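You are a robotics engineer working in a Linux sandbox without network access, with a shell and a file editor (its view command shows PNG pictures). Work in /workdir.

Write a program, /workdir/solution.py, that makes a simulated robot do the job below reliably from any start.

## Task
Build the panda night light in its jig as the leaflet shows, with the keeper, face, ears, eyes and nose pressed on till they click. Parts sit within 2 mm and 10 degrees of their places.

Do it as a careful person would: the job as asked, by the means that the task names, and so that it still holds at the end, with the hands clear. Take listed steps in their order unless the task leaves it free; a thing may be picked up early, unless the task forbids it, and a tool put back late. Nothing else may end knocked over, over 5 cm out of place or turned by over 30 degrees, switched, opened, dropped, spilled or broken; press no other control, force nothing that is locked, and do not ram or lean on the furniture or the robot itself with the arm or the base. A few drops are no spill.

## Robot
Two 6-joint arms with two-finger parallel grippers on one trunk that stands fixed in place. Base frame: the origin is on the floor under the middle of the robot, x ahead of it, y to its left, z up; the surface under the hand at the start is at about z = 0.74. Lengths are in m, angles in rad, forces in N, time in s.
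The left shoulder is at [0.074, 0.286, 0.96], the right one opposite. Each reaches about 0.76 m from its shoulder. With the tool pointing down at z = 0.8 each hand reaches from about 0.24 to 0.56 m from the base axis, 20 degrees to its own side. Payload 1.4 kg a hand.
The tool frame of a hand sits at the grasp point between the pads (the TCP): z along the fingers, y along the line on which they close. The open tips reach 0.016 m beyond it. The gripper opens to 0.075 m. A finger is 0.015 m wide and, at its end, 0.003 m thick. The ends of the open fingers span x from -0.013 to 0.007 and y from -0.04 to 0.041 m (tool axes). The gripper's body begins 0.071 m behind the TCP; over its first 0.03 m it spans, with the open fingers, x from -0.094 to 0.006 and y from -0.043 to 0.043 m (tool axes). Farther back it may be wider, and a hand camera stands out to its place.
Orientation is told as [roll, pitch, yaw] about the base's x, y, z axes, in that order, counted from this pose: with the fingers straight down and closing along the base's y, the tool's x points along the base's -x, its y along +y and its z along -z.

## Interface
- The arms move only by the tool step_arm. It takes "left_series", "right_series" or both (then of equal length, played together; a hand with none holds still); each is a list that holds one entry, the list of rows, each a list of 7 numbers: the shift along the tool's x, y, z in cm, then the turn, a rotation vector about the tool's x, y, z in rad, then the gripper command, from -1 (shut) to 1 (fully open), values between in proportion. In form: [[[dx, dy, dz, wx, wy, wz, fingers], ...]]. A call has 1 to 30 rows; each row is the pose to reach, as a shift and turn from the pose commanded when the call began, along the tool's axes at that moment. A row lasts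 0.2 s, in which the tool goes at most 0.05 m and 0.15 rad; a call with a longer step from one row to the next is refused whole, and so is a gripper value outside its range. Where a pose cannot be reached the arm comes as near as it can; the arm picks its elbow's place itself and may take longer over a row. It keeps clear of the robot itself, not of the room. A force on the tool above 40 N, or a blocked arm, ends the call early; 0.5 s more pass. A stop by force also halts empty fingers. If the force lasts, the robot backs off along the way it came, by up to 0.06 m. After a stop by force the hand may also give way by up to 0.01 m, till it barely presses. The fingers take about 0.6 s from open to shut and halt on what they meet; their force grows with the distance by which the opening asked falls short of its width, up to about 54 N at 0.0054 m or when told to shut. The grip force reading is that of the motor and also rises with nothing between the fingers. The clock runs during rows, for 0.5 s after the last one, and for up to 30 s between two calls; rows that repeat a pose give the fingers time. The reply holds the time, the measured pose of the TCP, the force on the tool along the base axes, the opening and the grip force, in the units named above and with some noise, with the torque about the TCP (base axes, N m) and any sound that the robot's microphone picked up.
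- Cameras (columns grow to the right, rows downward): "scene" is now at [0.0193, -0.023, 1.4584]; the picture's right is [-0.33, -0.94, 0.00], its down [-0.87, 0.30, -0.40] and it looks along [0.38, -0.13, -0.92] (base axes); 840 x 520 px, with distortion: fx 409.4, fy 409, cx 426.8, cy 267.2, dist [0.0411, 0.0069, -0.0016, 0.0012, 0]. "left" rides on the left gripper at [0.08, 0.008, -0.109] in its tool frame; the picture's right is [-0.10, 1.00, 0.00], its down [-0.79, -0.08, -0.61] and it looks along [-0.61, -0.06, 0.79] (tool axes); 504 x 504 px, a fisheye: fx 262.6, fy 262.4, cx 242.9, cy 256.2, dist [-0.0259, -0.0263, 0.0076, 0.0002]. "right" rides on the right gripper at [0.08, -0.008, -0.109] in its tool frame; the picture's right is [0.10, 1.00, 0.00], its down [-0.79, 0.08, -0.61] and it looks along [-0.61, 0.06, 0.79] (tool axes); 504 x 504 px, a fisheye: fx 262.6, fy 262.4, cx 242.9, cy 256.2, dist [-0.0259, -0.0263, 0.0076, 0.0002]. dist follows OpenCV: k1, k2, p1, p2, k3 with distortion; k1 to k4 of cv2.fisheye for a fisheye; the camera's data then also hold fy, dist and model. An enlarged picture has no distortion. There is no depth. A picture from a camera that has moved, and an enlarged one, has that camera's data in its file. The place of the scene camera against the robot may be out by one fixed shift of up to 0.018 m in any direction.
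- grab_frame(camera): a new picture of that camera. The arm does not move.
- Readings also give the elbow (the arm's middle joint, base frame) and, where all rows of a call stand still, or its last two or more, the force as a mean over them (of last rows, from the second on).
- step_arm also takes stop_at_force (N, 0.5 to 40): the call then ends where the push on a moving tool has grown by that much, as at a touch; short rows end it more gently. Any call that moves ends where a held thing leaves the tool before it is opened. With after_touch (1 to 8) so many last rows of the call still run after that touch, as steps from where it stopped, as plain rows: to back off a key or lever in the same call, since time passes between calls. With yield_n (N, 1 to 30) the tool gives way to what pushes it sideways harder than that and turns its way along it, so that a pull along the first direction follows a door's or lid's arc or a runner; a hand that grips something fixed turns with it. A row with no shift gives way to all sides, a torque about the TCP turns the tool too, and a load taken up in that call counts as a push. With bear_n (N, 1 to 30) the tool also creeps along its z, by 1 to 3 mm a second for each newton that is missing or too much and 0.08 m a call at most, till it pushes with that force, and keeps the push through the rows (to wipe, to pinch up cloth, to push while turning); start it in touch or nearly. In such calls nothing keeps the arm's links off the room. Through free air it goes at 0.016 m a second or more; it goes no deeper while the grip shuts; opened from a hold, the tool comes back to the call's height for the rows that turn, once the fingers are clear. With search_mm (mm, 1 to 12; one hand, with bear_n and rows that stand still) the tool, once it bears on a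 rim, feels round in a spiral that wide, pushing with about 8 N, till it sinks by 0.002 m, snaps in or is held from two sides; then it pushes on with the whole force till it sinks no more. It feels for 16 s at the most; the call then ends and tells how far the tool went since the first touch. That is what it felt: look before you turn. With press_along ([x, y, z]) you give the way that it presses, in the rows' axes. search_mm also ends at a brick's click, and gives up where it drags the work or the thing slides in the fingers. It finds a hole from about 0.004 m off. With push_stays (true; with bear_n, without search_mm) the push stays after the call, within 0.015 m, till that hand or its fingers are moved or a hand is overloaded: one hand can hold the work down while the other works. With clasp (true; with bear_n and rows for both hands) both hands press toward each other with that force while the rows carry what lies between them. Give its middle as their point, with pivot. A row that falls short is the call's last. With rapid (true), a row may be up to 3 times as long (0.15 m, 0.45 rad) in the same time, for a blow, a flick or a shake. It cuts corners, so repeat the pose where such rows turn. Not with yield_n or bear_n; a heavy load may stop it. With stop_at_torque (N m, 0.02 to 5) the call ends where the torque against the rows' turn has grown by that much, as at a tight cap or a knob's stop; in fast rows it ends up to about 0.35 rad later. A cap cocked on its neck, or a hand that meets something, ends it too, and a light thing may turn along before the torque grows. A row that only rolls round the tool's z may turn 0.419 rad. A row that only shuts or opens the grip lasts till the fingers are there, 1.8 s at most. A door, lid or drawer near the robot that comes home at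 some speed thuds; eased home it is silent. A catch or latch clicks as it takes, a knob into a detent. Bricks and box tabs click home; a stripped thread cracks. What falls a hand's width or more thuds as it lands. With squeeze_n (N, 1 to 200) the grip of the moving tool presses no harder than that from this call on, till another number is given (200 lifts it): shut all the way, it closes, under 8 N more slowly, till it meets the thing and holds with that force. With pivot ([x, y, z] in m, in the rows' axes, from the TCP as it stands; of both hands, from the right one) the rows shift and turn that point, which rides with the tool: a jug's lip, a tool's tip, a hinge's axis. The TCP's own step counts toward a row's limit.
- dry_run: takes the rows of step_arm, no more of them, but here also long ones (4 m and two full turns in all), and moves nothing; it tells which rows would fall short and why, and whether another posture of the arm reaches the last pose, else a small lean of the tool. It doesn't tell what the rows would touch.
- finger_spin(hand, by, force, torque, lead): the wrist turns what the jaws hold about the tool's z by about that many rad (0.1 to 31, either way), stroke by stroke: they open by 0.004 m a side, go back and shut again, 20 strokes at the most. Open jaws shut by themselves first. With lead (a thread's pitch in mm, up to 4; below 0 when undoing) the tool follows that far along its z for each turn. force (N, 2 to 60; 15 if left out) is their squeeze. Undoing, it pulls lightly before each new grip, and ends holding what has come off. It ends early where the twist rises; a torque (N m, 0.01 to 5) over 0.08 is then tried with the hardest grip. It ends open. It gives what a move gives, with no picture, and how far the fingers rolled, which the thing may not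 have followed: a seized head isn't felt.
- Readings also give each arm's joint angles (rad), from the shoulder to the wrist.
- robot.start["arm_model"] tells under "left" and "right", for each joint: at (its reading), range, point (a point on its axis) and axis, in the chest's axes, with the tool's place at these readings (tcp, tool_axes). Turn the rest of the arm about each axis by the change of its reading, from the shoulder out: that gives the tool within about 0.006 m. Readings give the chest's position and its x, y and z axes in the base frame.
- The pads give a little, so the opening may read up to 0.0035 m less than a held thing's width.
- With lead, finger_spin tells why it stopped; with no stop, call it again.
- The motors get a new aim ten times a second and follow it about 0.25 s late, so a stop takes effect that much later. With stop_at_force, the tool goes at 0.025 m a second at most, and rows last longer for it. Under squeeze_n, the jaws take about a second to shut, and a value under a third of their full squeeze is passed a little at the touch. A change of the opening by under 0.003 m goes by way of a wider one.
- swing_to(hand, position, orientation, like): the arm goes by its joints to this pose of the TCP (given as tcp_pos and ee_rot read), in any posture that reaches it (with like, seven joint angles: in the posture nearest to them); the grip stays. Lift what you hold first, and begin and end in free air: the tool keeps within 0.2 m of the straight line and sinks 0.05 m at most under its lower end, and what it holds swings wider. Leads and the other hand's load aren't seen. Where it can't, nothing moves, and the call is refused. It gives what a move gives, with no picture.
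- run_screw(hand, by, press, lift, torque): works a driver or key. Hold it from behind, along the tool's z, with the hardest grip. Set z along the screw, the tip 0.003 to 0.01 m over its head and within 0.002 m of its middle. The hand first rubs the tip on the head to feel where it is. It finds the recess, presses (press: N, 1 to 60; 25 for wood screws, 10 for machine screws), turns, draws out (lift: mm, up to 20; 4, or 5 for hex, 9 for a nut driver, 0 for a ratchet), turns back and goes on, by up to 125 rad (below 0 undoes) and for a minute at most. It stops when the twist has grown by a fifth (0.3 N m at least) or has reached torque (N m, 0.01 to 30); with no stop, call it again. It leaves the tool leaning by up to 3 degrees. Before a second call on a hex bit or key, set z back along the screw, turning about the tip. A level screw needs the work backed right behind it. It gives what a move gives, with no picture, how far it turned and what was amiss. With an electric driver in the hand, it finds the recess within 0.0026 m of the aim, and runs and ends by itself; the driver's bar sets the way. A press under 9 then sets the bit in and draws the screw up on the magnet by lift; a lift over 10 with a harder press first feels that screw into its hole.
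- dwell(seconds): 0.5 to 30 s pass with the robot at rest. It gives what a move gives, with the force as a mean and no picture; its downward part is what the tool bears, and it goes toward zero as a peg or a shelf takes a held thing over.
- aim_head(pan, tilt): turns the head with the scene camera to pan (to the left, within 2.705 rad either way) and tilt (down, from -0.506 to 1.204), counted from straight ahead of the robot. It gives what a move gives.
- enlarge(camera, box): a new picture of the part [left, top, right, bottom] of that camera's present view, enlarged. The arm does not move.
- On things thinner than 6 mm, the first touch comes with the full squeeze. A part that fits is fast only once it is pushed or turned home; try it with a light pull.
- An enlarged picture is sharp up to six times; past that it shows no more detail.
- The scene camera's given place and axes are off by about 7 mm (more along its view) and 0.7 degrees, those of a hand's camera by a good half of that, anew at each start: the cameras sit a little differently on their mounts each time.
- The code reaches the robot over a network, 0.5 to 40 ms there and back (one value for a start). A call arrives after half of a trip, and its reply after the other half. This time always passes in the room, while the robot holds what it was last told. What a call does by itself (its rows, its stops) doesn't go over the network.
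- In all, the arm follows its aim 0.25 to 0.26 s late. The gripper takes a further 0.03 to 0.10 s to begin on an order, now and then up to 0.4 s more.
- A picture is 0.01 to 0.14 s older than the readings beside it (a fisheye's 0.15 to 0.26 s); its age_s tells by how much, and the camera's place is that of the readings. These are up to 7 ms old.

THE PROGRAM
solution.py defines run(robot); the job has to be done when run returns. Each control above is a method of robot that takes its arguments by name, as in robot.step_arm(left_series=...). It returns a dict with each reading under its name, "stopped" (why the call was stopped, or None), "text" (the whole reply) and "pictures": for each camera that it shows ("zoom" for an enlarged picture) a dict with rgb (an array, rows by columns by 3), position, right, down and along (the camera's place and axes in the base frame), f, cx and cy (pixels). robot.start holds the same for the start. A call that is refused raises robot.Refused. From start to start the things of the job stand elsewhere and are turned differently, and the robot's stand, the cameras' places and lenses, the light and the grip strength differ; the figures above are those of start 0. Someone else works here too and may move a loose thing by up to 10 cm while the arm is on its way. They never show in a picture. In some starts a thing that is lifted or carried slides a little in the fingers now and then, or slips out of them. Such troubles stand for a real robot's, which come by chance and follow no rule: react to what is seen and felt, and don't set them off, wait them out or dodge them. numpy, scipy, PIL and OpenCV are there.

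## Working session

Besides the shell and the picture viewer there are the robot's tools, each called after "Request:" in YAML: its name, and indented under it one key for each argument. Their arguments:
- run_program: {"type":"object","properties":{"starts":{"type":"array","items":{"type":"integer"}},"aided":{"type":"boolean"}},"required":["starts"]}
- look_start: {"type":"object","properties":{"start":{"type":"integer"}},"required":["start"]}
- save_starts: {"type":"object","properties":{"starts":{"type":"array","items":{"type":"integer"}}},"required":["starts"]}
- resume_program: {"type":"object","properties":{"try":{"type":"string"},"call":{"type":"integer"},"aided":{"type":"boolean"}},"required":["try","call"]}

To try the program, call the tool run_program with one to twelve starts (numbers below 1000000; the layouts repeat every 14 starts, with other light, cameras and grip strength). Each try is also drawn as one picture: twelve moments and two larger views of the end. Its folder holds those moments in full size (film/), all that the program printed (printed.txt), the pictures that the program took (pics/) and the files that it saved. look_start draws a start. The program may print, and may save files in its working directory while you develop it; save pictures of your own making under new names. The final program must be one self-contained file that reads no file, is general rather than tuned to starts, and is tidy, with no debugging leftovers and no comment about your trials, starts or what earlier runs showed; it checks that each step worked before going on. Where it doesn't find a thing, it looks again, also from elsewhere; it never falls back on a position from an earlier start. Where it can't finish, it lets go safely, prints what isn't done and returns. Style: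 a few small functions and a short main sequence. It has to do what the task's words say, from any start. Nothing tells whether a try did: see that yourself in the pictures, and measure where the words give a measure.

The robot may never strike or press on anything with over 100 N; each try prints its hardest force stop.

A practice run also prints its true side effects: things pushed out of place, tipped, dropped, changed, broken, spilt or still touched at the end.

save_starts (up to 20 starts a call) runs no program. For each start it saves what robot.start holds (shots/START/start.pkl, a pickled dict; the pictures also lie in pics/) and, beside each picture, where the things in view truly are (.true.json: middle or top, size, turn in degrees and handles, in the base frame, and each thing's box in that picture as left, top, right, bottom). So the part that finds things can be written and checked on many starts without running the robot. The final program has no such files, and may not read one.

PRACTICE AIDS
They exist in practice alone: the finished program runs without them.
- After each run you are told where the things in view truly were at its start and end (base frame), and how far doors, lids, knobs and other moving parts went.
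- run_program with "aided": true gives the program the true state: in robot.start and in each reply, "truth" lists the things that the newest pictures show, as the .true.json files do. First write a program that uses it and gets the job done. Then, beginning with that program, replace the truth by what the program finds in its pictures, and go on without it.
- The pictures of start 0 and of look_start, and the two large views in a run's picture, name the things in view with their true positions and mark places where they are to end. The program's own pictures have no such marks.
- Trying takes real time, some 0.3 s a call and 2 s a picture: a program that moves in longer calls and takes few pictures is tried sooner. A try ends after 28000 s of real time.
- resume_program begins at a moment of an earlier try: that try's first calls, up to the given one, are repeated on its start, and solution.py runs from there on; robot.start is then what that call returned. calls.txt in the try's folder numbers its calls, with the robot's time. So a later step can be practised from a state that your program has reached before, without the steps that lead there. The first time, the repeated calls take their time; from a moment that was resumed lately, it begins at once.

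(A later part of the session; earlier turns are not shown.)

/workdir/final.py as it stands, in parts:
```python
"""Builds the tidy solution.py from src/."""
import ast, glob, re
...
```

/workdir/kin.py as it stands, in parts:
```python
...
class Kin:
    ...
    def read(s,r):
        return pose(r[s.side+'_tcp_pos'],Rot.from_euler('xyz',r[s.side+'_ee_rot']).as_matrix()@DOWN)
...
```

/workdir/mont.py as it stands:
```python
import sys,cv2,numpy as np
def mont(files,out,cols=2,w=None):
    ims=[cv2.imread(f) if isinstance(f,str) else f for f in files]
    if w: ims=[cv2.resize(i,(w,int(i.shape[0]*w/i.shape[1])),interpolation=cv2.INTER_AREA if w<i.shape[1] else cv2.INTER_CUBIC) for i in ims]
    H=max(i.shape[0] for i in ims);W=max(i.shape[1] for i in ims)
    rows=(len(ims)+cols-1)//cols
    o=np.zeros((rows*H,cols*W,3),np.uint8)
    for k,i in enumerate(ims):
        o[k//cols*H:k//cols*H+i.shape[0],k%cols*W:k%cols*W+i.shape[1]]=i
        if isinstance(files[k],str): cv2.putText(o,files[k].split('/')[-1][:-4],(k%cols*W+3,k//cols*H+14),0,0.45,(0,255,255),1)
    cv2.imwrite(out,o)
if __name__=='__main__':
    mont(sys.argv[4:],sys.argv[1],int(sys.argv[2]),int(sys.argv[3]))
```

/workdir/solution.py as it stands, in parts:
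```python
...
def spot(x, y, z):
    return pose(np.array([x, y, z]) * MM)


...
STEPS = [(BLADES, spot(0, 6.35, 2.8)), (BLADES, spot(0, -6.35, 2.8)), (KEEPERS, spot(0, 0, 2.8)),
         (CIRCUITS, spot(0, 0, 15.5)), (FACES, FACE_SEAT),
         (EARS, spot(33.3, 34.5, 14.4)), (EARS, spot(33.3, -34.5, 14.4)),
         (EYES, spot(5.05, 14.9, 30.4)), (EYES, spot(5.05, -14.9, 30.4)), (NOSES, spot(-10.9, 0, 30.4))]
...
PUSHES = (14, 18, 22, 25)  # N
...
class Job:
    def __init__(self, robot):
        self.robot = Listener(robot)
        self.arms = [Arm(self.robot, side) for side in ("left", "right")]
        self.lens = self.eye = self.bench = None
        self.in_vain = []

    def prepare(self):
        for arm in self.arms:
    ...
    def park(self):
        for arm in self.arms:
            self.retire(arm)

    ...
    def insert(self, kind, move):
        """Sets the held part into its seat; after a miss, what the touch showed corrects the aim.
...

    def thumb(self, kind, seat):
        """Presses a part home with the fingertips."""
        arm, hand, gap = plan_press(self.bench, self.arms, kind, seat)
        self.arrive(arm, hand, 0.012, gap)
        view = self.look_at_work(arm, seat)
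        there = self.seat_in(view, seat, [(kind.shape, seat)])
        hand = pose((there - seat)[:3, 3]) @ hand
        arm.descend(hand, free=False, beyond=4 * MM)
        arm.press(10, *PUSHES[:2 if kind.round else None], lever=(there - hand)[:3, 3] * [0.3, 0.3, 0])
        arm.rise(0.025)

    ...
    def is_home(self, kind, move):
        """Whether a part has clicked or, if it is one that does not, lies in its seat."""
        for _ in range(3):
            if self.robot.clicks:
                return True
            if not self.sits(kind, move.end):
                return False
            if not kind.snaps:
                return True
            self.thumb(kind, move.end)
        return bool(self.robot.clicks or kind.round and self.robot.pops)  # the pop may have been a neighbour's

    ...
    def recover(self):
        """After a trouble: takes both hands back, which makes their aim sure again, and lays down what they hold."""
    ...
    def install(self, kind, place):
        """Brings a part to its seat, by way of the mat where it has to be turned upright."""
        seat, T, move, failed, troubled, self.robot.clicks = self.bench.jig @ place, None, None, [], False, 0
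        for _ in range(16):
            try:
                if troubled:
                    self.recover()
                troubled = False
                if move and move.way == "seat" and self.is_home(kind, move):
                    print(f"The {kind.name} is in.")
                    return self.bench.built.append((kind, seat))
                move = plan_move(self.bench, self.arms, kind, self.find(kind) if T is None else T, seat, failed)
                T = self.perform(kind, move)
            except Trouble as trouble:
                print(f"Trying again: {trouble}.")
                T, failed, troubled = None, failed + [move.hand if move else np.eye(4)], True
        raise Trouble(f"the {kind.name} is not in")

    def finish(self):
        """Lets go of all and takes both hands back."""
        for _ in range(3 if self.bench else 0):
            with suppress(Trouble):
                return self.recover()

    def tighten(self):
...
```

```bash
cd /workdir && python3 - <<'E'
s=open('final_v1.py').read()
def sub(a,b):
    global s
    assert s.count(a)==1,a
    s=s.replace(a,b)
sub('''        self.in_vain = []

    def prepare(self):''','''        self.in_vain, self.presses = [], 0

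    def prepare(self):''')
sub('''    def thumb(self, kind, seat):
        """Presses a part home with the fingertips."""
''','''    def thumb(self, kind, seat, effort=0):
        """Presses a part home with the fingertips; with effort the push is harder, and more of it is on the part."""
''')
sub('''        arm.press(10, *PUSHES[:2 if kind.round else None], lever=(there - hand)[:3, 3] * [0.3, 0.3, 0])
''','''        lever = (there - hand)[:3, 3] * [1, 1, 0] * (0.3 + 0.25 * effort)
        arm.press(10, *PUSHES[:2 if kind.round and not effort else None], lever=lever)
''')
sub('''            self.thumb(kind, move.end)
''','''            self.thumb(kind, move.end, min(self.presses, 2))
            self.presses += 1
''')
sub('''        seat, T, move, failed, troubled, self.robot.clicks = self.bench.jig @ place, None, None, [], False, 0
''','''        seat, T, move, failed, troubled = self.bench.jig @ place, None, None, [], False
        self.robot.clicks = self.presses = 0
''')
sub('''                    return self.bench.built.append((kind, seat))
''','''                    return self.bench.built.append((kind, seat))
                if self.presses >= 6:  # a part that is pulled from its seat may take the work along
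                    break
''')
sub('''                return self.recover()
''','''                self.recover()
                return self.park()
''')
open('solution.py','w').write(s)
E
diff final_v1.py solution.py; python3 -m pyflakes solution.py 2>&1 | head; awk 'length>120' solution.py | wc -l
python3 - <<'E'
import sys; sys.path.insert(0,'/workdir')
import solution as S, numpy as np, types
from unittest.mock import MagicMock
# dry logic check of the changed paths with stand-ins for the robot
for click_at in (1,2,3,5,99):
    j=S.Job.__new__(S.Job); j.robot=types.SimpleNamespace(clicks=0,pops=0); j.presses=0
    j.bench=types.SimpleNamespace(jig=np.eye(4),built=[]); arm=MagicMock(); log=[]
    def press(*f,lever): 
        log.append((f,np.round(lever*1e3,1).tolist())); j.robot.clicks=int(len(log)>=click_at)
    arm.press=press
    S.plan_press=lambda b,a,k,s:(arm,S.spot(16,17,45),0.045)
    S.plan_move=lambda *a:types.SimpleNamespace(way='seat',end=S.STEPS[5][1],hand=np.eye(4))
    j.arms=[arm]; j.arrive=j.look_at_work=j.find=j.perform=lambda *a:None
    j.seat_in=lambda v,s,c:s; j.sits=lambda *a:True
    try: j.install(*S.STEPS[5])
    except S.Trouble as t: print('gave up:',t)
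    print(click_at,len(log),log[-1])
E
cp solution.py final_v2.py
```

```text
1147c1147
<         self.in_vain = []
---
>         self.in_vain, self.presses = [], 0
1486,1487c1486,1487
<     def thumb(self, kind, seat):
<         """Presses a part home with the fingertips."""
---
>     def thumb(self, kind, seat, effort=0):
>         """Presses a part home with the fingertips; with effort the push is harder, and more of it is on the part."""
1494c1494,1495
<         arm.press(10, *PUSHES[:2 if kind.round else None], lever=(there - hand)[:3, 3] * [0.3, 0.3, 0])
---
>         lever = (there - hand)[:3, 3] * [1, 1, 0] * (0.3 + 0.25 * effort)
>         arm.press(10, *PUSHES[:2 if kind.round and not effort else None], lever=lever)
1514c1515,1516
<             self.thumb(kind, move.end)
---
>             self.thumb(kind, move.end, min(self.presses, 2))
>             self.presses += 1
1552c1554,1555
<         seat, T, move, failed, troubled, self.robot.clicks = self.bench.jig @ place, None, None, [], False, 0
---
>         seat, T, move, failed, troubled = self.bench.jig @ place, None, None, [], False
>         self.robot.clicks = self.presses = 0
1560a1564,1565
>                 if self.presses >= 6:  # a part that is pulled from its seat may take the work along
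>                     break
1572c1577,1578
<                 return self.recover()
---
>                 self.recover()
>                 return self.park()
python3.13: No module named pyflakes
0
The ear is in.
1 1 ((10, 14, 18), [5.2, 5.2, -0.0])
The ear is in.
2 2 ((10, 14, 18, 22, 25), [9.5, 9.6, -0.0])
The ear is in.
3 3 ((10, 14, 18, 22, 25), [13.8, 14.0, -0.0])
The ear is in.
5 5 ((10, 14, 18, 22, 25), [13.8, 14.0, -0.0])
gave up: the ear is not in
99 6 ((10, 14, 18, 22, 25), [13.8, 14.0, -0.0])
```

Request:
run_program:
  starts: [110,114,115,116,124]

```text
start 110: the program ran to its end; ended at 1534 s after 450 calls; force stops 0; side effects: panda back was pushed out of place; picture: runs/043_start110/film.png
truly, at the start (base frame, m): green circuit board middle [0.465, 0.075, 0.766], turned -90.0 degrees; orange pin keeper middle [0.475, 0.153, 0.758], turned -122.0 degrees; white panda face middle [0.559, -0.241, 0.76], turned 30.0 degrees; black panda ear middle [0.45, -0.219, 0.761], turned -109.0 degrees; black panda ear middle [0.468, 0.018, 0.761], turned 79.0 degrees; panda eye middle [0.375, -0.19, 0.747], turned -63.0 degrees; panda eye middle [0.482, -0.078, 0.759], turned -137.0 degrees; pink panda nose middle [0.631, -0.067, 0.747], turned -35.0 degrees; round white bulb middle [0.457, 0.245, 0.791], turned -90.0 degrees; night light work board middle [0.5, -0.055, 0.759], turned -90.0 degrees; night light back shell middle [0.541, -0.055, 0.783], turned -90.0 degrees; black shade ring middle [0.46, 0.345, 0.758], turned -90.0 degrees; enamel lamp shade middle [0.575, 0.265, 0.763], turned -90.0 degrees; pink outlet face middle [0.49, -0.365, 0.758], turned -90.0 degrees; pink outlet face middle [0.427, -0.43, 0.758], turned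 -90.0 degrees; pink outlet face middle [0.49, -0.43, 0.758], turned -90.0 degrees
truly, at the end (base frame, m): green circuit board middle [0.545, -0.06, 0.804], turned -78.0 degrees; orange pin keeper middle [0.539, -0.062, 0.794], turned -78.0 degrees; white panda face middle [0.546, -0.06, 0.806], turned -78.0 degrees; black panda ear middle [0.566, -0.021, 0.787], turned -64.0 degrees; black panda ear middle [0.468, 0.018, 0.761], turned 79.0 degrees; panda eye middle [0.375, -0.19, 0.747], turned -63.0 degrees; panda eye middle [0.482, -0.078, 0.759], turned -137.0 degrees; pink panda nose middle [0.631, -0.067, 0.747], turned -35.0 degrees; pink outlet face middle [0.427, -0.43, 0.758], turned -90.0 degrees; black shade ring middle [0.46, 0.345, 0.758], turned -90.0 degrees; round white bulb middle [0.457, 0.245, 0.791], turned -90.0 degrees; pink outlet face middle [0.49, -0.43, 0.758], turned -90.0 degrees; pink outlet face middle [0.49, -0.365, 0.758], turned -90.0 degrees; upper block shell middle [0.443, -0.605, 0.759], turned -90.0 degrees; shaded lamp work board middle [0.525, 0.46, 0.757], turned -90.0 degrees; brass contact strip middle [0.55, -0.4, 0.761], turned -90.0 degrees
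The blade is in.
The blade is in.
Trying again: the right arm was held up.
Trying again: the fingers do not get round the keeper.
The keeper is in.
The circuit board is in.
The face is in.
Trying again: the work is not to be seen in the jig.
Trying again: the work is not to be seen in the jig.
Trying again: the work is not to be seen in the jig.
Trying again: the work is not to be seen in the jig.
Trying again: the work is not to be seen in the jig.
Trying again: the work is not to be seen in the jig.
Trying again: the work is not to be seen in the jig.
Trying again: the work is not to be seen in the jig.
Trying again: the work is not to be seen in the jig.
Trying again: the work is not to be seen in the jig.
Trying again: the work is not to be seen in the jig.
Trying again: the work is not to be seen in the jig.
Trying again: the work is not to be seen in the jig.
Trying again: the work is not to be seen in the jig.
Trying again: the work is not to be seen in the jig.
Not finished: the ear is not in. Not in yet: ear, ear, eye, eye, nose.

start 114: the program ran to its end; ended at 1476 s after 486 calls; force stops 0; side effects: none; picture: runs/043_start114/film.png
truly, at the start (base frame, m): green circuit board middle [0.365, 0.025, 0.766], turned -90.0 degrees; orange pin keeper middle [0.29, -0.027, 0.752], turned 53.0 degrees; white panda face middle [0.308, -0.288, 0.76], turned 103.0 degrees; black panda ear middle [0.41, -0.284, 0.761], turned 95.0 degrees; black panda ear middle [0.405, -0.184, 0.761], turned -80.0 degrees; panda eye middle [0.45, -0.346, 0.748], turned 1.0 degrees; panda eye middle [0.281, -0.098, 0.747], turned 172.0 degrees; pink panda nose middle [0.515, -0.262, 0.747], turned -56.0 degrees; round white bulb middle [0.357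, 0.195, 0.791], turned -90.0 degrees; night light back shell middle [0.441, -0.105, 0.783], turned -90.0 degrees; pink outlet face middle [0.39, -0.415, 0.758], turned -90.0 degrees; night light work board middle [0.4, -0.105, 0.759], turned -90.0 degrees; pink outlet face middle [0.327, -0.48, 0.758], turned -90.0 degrees; pink outlet face middle [0.39, -0.48, 0.758], turned -90.0 degrees; brass contact strip middle [0.45, -0.45, 0.761], turned -90.0 degrees; brass contact strip middle [0.49, -0.45, 0.761], turned -90.0 degrees
truly, at the end (base frame, m): green circuit board middle [0.434, -0.104, 0.793], turned -91.0 degrees; orange pin keeper middle [0.435, -0.104, 0.781], turned -91.0 degrees; white panda face middle [0.435, -0.104, 0.795], turned -91.0 degrees; black panda ear middle [0.467, -0.139, 0.789], turned 33.0 degrees; black panda ear middle [0.469, -0.07, 0.789], turned -43.0 degrees; panda eye middle [0.439, -0.119, 0.804], turned -113.0 degrees; panda eye middle [0.44, -0.09, 0.804], turned 100.0 degrees; pink panda nose middle [0.424, -0.104, 0.804], turned 62.0 degrees; pink outlet face middle [0.327, -0.48, 0.758], turned -90.0 degrees; pink outlet face middle [0.39, -0.415, 0.758], turned -90.0 degrees; black shade ring middle [0.36, 0.295, 0.758], turned -90.0 degrees; pink outlet face middle [0.39, -0.48, 0.758], turned -90.0 degrees; round white bulb middle [0.357, 0.195, 0.791], turned -90.0 degrees; shaded lamp work board middle [0.425, 0.41, 0.757], turned -90.0 degrees; brass contact strip middle [0.45, -0.45, 0.761], turned -90.0 degrees; lamp plinth middle [0.475, 0.41, 0.769], turned -90.0 degrees
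The blade is in.
The blade is in.
The keeper is in.
The circuit board is in.
The face is in.
The ear is in.
The ear is in.
The eye is in.
The eye is in.
The nose is in.

start 115: the program ran to its end; ended at 1749 s after 545 calls; force stops 0; side effects: none; picture: runs/043_start115/film.png
truly, at the start (base frame, m): green circuit board middle [0.315, 0.125, 0.766], turned -90.0 degrees; flat mains blade middle [0.395, 0.129, 0.766], turned -90.0 degrees; flat mains blade middle [0.395, 0.091, 0.766], turned -90.0 degrees; orange pin keeper middle [0.227, 0.173, 0.748], turned 114.0 degrees; white panda face middle [0.25, -0.187, 0.759], turned -107.0 degrees; black panda ear middle [0.323, -0.004, 0.761], turned 155.0 degrees; black panda ear middle [0.353, -0.104, 0.761], turned -63.0 degrees; panda eye middle [0.436, -0.063, 0.759], turned 82.0 degrees; panda eye middle [0.478, 0.058, 0.747], turned 148.0 degrees; pink panda nose middle [0.42, 0.139, 0.759], turned 89.0 degrees; night light back shell middle [0.391, -0.005, 0.783], turned -90.0 degrees; round white bulb middle [0.307, 0.295, 0.791], turned -90.0 degrees; night light work board middle [0.35, -0.005, 0.759], turned -90.0 degrees; pink outlet face middle [0.34, -0.315, 0.758], turned -90.0 degrees; enamel lamp shade middle [0.425, 0.315, 0.763], turned -90.0 degrees; brass contact strip middle [0.4, -0.35, 0.761], turned -90.0 degrees
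truly, at the end (base frame, m): green circuit board middle [0.385, -0.004, 0.793], turned -90.0 degrees; orange pin keeper middle [0.385, -0.005, 0.781], turned 90.0 degrees; white panda face middle [0.385, -0.005, 0.795], turned -91.0 degrees; black panda ear middle [0.418, 0.03, 0.789], turned -24.0 degrees; black panda ear middle [0.418, -0.039, 0.789], turned -89.0 degrees; panda eye middle [0.39, -0.02, 0.804], turned 152.0 degrees; panda eye middle [0.39, 0.01, 0.804], turned 98.0 degrees; pink panda nose middle [0.374, -0.005, 0.804], turned 118.0 degrees; round white bulb middle [0.307, 0.295, 0.791], turned -90.0 degrees; pink outlet face middle [0.277, -0.38, 0.758], turned -90.0 degrees; black shade ring middle [0.31, 0.395, 0.758], turned -90.0 degrees; pink outlet face middle [0.34, -0.38, 0.758], turned -90.0 degrees; pink outlet face middle [0.34, -0.315, 0.758], turned -90.0 degrees; upper block shell middle [0.293, -0.555, 0.759], turned -90.0 degrees; brass contact strip middle [0.4, -0.35, 0.761], turned -90.0 degrees; shaded lamp work board middle [0.375, 0.51, 0.757], turned -90.0 degrees
The blade is in.
The blade is in.
The keeper is in.
The circuit board is in.
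The face is in.
The ear is in.
The ear is in.
The eye is in.
The eye is in.
The nose is in.

start 116: the program ran to its end; ended at 1582 s after 530 calls; force stops 0; side effects: none; picture: runs/043_start116/film.png
truly, at the start (base frame, m): green circuit board middle [0.415, 0.125, 0.766], turned -90.0 degrees; flat mains blade middle [0.495, 0.129, 0.766], turned -90.0 degrees; flat mains blade middle [0.495, 0.091, 0.766], turned -90.0 degrees; orange pin keeper middle [0.517, 0.167, 0.758], turned -152.0 degrees; white panda face middle [0.538, -0.161, 0.76], turned -168.0 degrees; black panda ear middle [0.329, 0.025, 0.748], turned -112.0 degrees; black panda ear middle [0.392, 0.065, 0.761], turned 174.0 degrees; panda eye middle [0.496, -0.223, 0.758], turned -179.0 degrees; panda eye middle [0.59, -0.075, 0.746], turned -49.0 degrees; pink panda nose middle [0.572, -0.01, 0.747], turned 136.0 degrees; pink outlet face middle [0.377, -0.38, 0.758], turned -90.0 degrees; upper block shell middle [0.393, -0.555, 0.759], turned -90.0 degrees; round white bulb middle [0.407, 0.295, 0.791], turned -90.0 degrees; pink outlet face middle [0.44, -0.38, 0.758], turned -90.0 degrees; extension block work board middle [0.455, -0.555, 0.775], turned -90.0 degrees; pink outlet face middle [0.44, -0.315, 0.758], turned -90.0 degrees
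truly, at the end (base frame, m): green circuit board middle [0.485, -0.006, 0.793], turned -91.0 degrees; orange pin keeper middle [0.485, -0.005, 0.781], turned 90.0 degrees; white panda face middle [0.485, -0.005, 0.795], turned -91.0 degrees; black panda ear middle [0.519, 0.029, 0.789], turned -101.0 degrees; black panda ear middle [0.518, -0.04, 0.789], turned -150.0 degrees; panda eye middle [0.49, -0.02, 0.804], turned -137.0 degrees; panda eye middle [0.491, 0.01, 0.804], turned -120.0 degrees; pink panda nose middle [0.474, -0.005, 0.804], turned -151.0 degrees; pink outlet face middle [0.377, -0.38, 0.758], turned -90.0 degrees; round white bulb middle [0.407, 0.295, 0.791], turned -90.0 degrees; black shade ring middle [0.41, 0.395, 0.758], turned -90.0 degrees; upper block shell middle [0.393, -0.555, 0.759], turned -90.0 degrees; pink outlet face middle [0.44, -0.38, 0.758], turned -90.0 degrees; pink outlet face middle [0.44, -0.315, 0.758], turned -90.0 degrees; shaded lamp work board middle [0.475, 0.51, 0.757], turned -90.0 degrees; brass contact strip middle [0.5, -0.35, 0.761], turned -90.0 degrees
The blade is in.
The blade is in.
The keeper is in.
The circuit board is in.
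The face is in.
The ear is in.
The ear is in.
The eye is in.
The eye is in.
The nose is in.

start 124: the program ran to its end; ended at 3401 s after 1025 calls; force stops 0; side effects: none; picture: runs/043_start124/film.png
truly, at the start (base frame, m): green circuit board middle [0.465, 0.075, 0.766], turned -90.0 degrees; orange pin keeper middle [0.475, 0.153, 0.758], turned -122.0 degrees; white panda face middle [0.559, -0.241, 0.76], turned 30.0 degrees; black panda ear middle [0.45, -0.219, 0.761], turned -109.0 degrees; black panda ear middle [0.468, 0.018, 0.761], turned 79.0 degrees; panda eye middle [0.375, -0.19, 0.747], turned -63.0 degrees; panda eye middle [0.482, -0.078, 0.759], turned -137.0 degrees; pink panda nose middle [0.631, -0.067, 0.747], turned -35.0 degrees; round white bulb middle [0.457, 0.245, 0.791], turned -90.0 degrees; night light work board middle [0.5, -0.055, 0.759], turned -90.0 degrees; night light back shell middle [0.541, -0.055, 0.783], turned -90.0 degrees; black shade ring middle [0.46, 0.345, 0.758], turned -90.0 degrees; pink outlet face middle [0.49, -0.365, 0.758], turned -90.0 degrees; pink outlet face middle [0.427, -0.43, 0.758], turned -90.0 degrees; enamel lamp shade middle [0.575, 0.265, 0.763], turned -90.0 degrees; pink outlet face middle [0.49, -0.43, 0.758], turned -90.0 degrees
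truly, at the end (base frame, m): green circuit board middle [0.536, -0.055, 0.793], turned -88.0 degrees; orange pin keeper middle [0.536, -0.055, 0.781], turned 93.0 degrees; white panda face middle [0.536, -0.055, 0.795], turned -89.0 degrees; black panda ear middle [0.568, -0.019, 0.789], turned -146.0 degrees; black panda ear middle [0.571, -0.088, 0.789], turned 28.0 degrees; panda eye middle [0.541, -0.07, 0.804], turned 61.0 degrees; panda eye middle [0.483, -0.078, 0.759], turned -137.0 degrees; pink panda nose middle [0.525, -0.055, 0.804], turned -49.0 degrees; pink outlet face middle [0.427, -0.43, 0.758], turned -90.0 degrees; black shade ring middle [0.46, 0.345, 0.758], turned -90.0 degrees; round white bulb middle [0.457, 0.245, 0.791], turned -90.0 degrees; pink outlet face middle [0.49, -0.43, 0.758], turned -90.0 degrees; pink outlet face middle [0.49, -0.365, 0.758], turned -90.0 degrees; upper block shell middle [0.443, -0.605, 0.759], turned -90.0 degrees; shaded lamp work board middle [0.525, 0.46, 0.757], turned -90.0 degrees; brass contact strip middle [0.55, -0.4, 0.761], turned -90.0 degrees
The blade is in.
The blade is in.
The keeper is in.
The circuit board is in.
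The face is in.
Trying again: no way to take the ear.
Trying again: the work is not to be seen in the jig.
Trying again: the work is not to be seen in the jig.
Trying again: no way to take the ear.
Trying again: the work is not to be seen in the jig.
Trying again: the ear does not go in.
The ear is in.
Trying again: the ear is askew in the fingers.
The ear is in.
The eye is in.
Trying again: the eye is not to be found.
Trying again: the eye is not to be found.
The eye is in.
The nose is in.
Not finished: a part has not clicked again. Not in yet: nothing.
```

```bash
cd /workdir && P=runs/043_start110/pics; python3 mont.py m.png 6 260 $(ls $P/*.png | tail -30) && P=runs/043_start124/pics && ls $P/*.png | wc -l && python3 mont.py m2.png 10 160 $(ls $P/*.png | tail -70); tail -75 runs/043_start110/calls.txt | tr '\n' ';'
```

```text
194
376 1266.2 s step_arm;377 1270.5 s step_arm;378 1275.3 s step_arm;379 1280.0 s step_arm;380 1284.8 s step_arm;381 1284.8 s enlarge;382 1291.2 s step_arm;383 1294.6 s step_arm;384 1299.7 s step_arm;385 1305.7 s step_arm;386 1312.7 s step_arm;387 1319.8 s step_arm;388 1321.5 s step_arm;389 1327.9 s step_arm;390 1328.7 s swing_to;391 1334.7 s step_arm;392 1334.7 s enlarge;393 1341.5 s step_arm;394 1342.3 s swing_to;395 1348.3 s step_arm;396 1348.3 s enlarge;397 1355.3 s step_arm;398 1356.0 s swing_to;399 1362.0 s step_arm;400 1362.0 s enlarge;401 1369.1 s step_arm;402 1369.8 s swing_to;403 1375.8 s step_arm;404 1375.8 s enlarge;405 1383.0 s step_arm;406 1383.7 s swing_to;407 1389.8 s step_arm;408 1389.8 s enlarge;409 1396.7 s step_arm;410 1397.4 s swing_to;411 1403.4 s step_arm;412 1403.4 s enlarge;413 1410.4 s step_arm;414 1411.2 s swing_to;415 1417.2 s step_arm;416 1417.2 s enlarge;417 1424.1 s step_arm;418 1424.8 s swing_to;419 1430.8 s step_arm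;420 1430.8 s enlarge;421 1437.8 s step_arm;422 1438.6 s swing_to;423 1444.6 s step_arm;424 1444.6 s enlarge;425 1451.5 s step_arm;426 1452.3 s swing_to;427 1458.3 s step_arm;428 1458.3 s enlarge;429 1465.1 s step_arm;430 1465.8 s swing_to;431 1471.8 s step_arm;432 1471.8 s enlarge;433 1478.6 s step_arm;434 1479.3 s swing_to;435 1485.4 s step_arm;436 1485.4 s enlarge;437 1492.2 s step_arm;438 1492.9 s swing_to;439 1499.0 s step_arm;440 1499.0 s enlarge;441 1506.2 s step_arm;442 1507.0 s swing_to;443 1513.0 s step_arm;444 1513.0 s enlarge;445 1519.8 s step_arm;446 1520.5 s swing_to;447 1526.5 s step_arm;448 1526.6 s enlarge;449 1533.5 s step_arm;450 1534.2 s swing_to;
```

View /workdir/m.png

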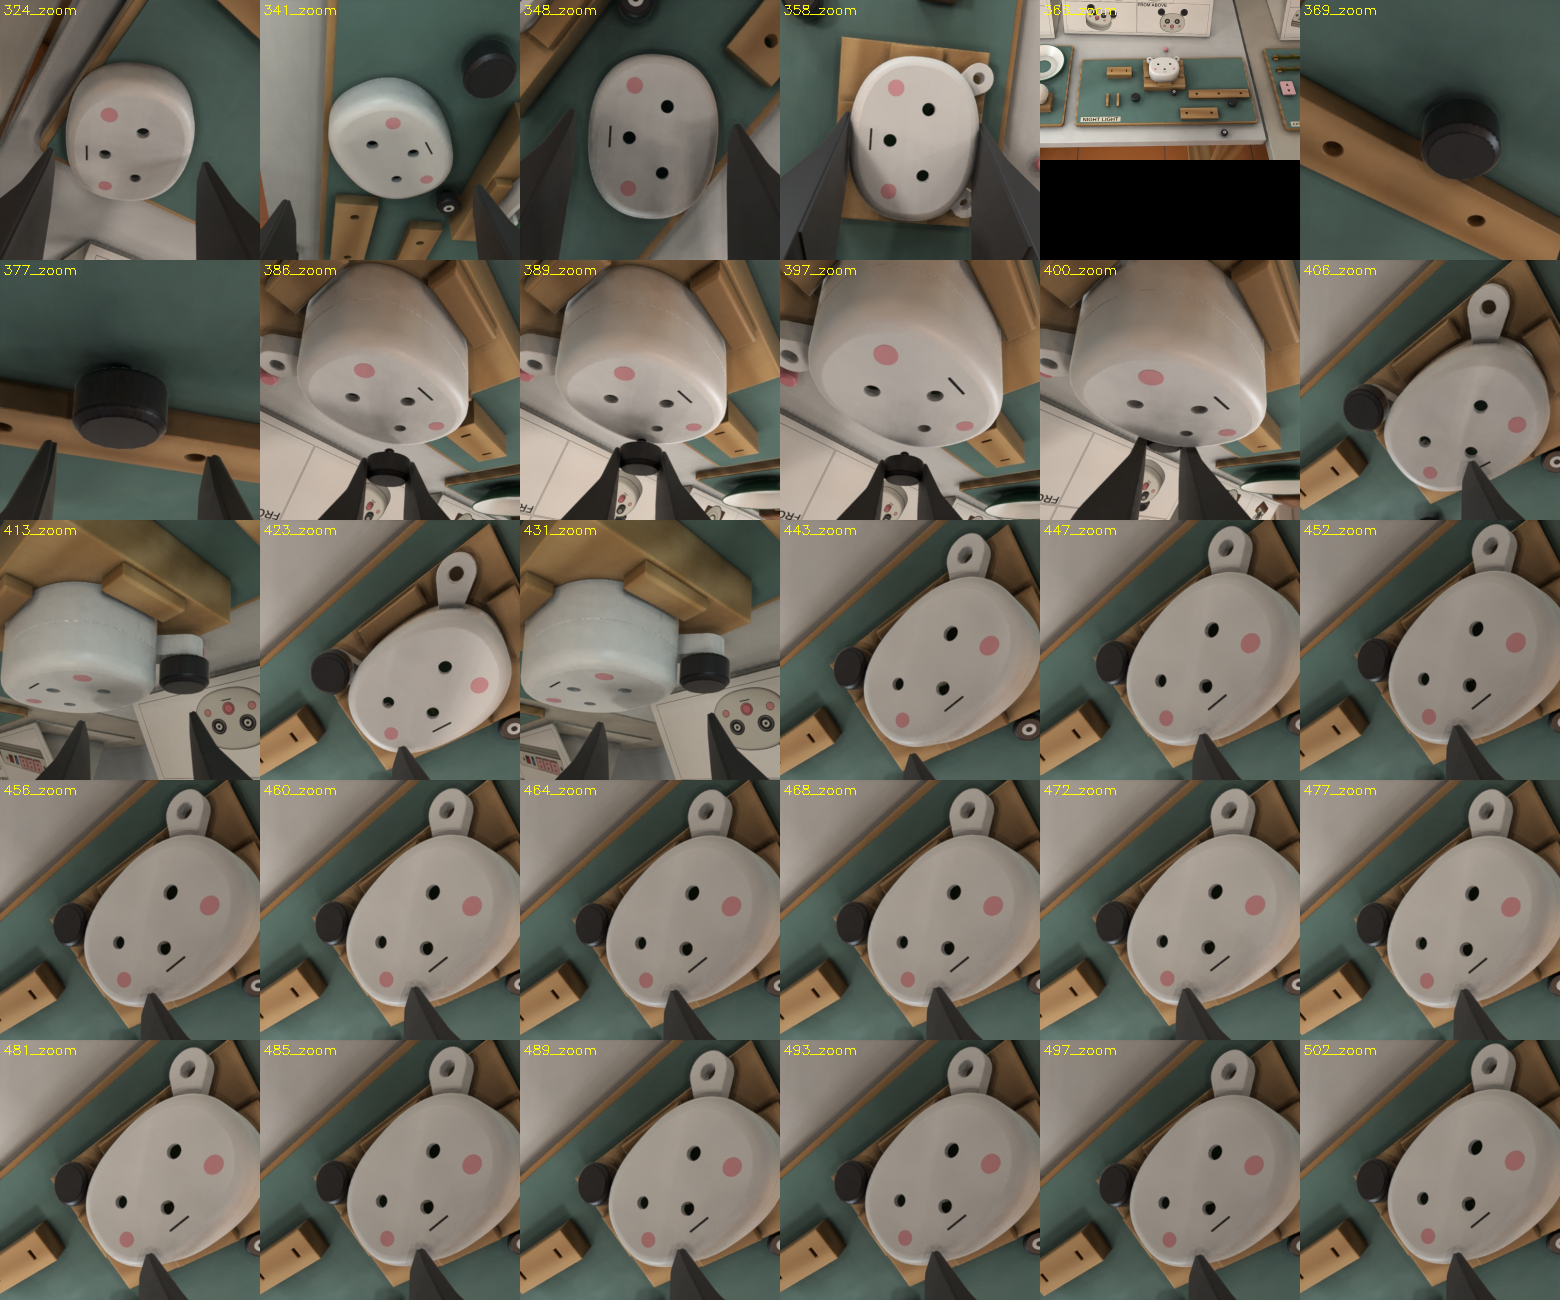

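View /workdir/m2.png

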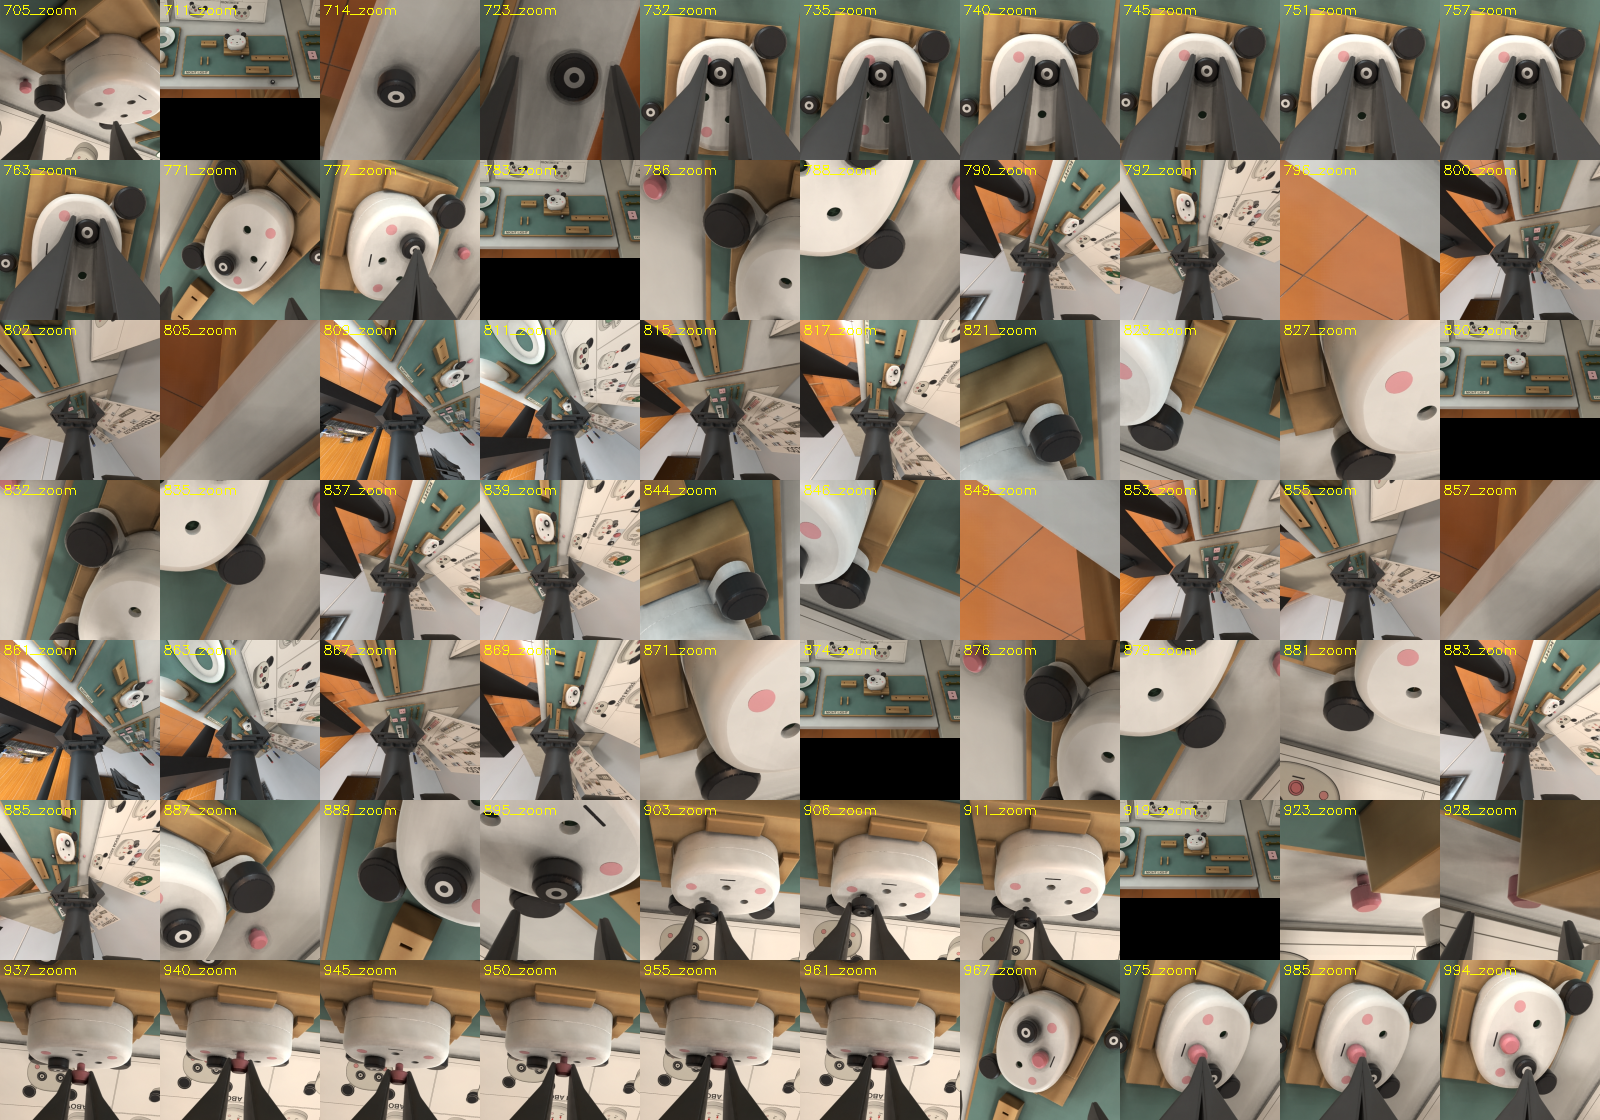

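```bash
cd /workdir && cp final_v1.py solution.py && cmp solution.py runs/042_start113/solution.py && cmp solution.py runs/040_start100/solution.py && python3 -c "import solution; print('restored, identical to the tested file:', callable(solution.run))"
```

```text
restored, identical to the tested file: True
```

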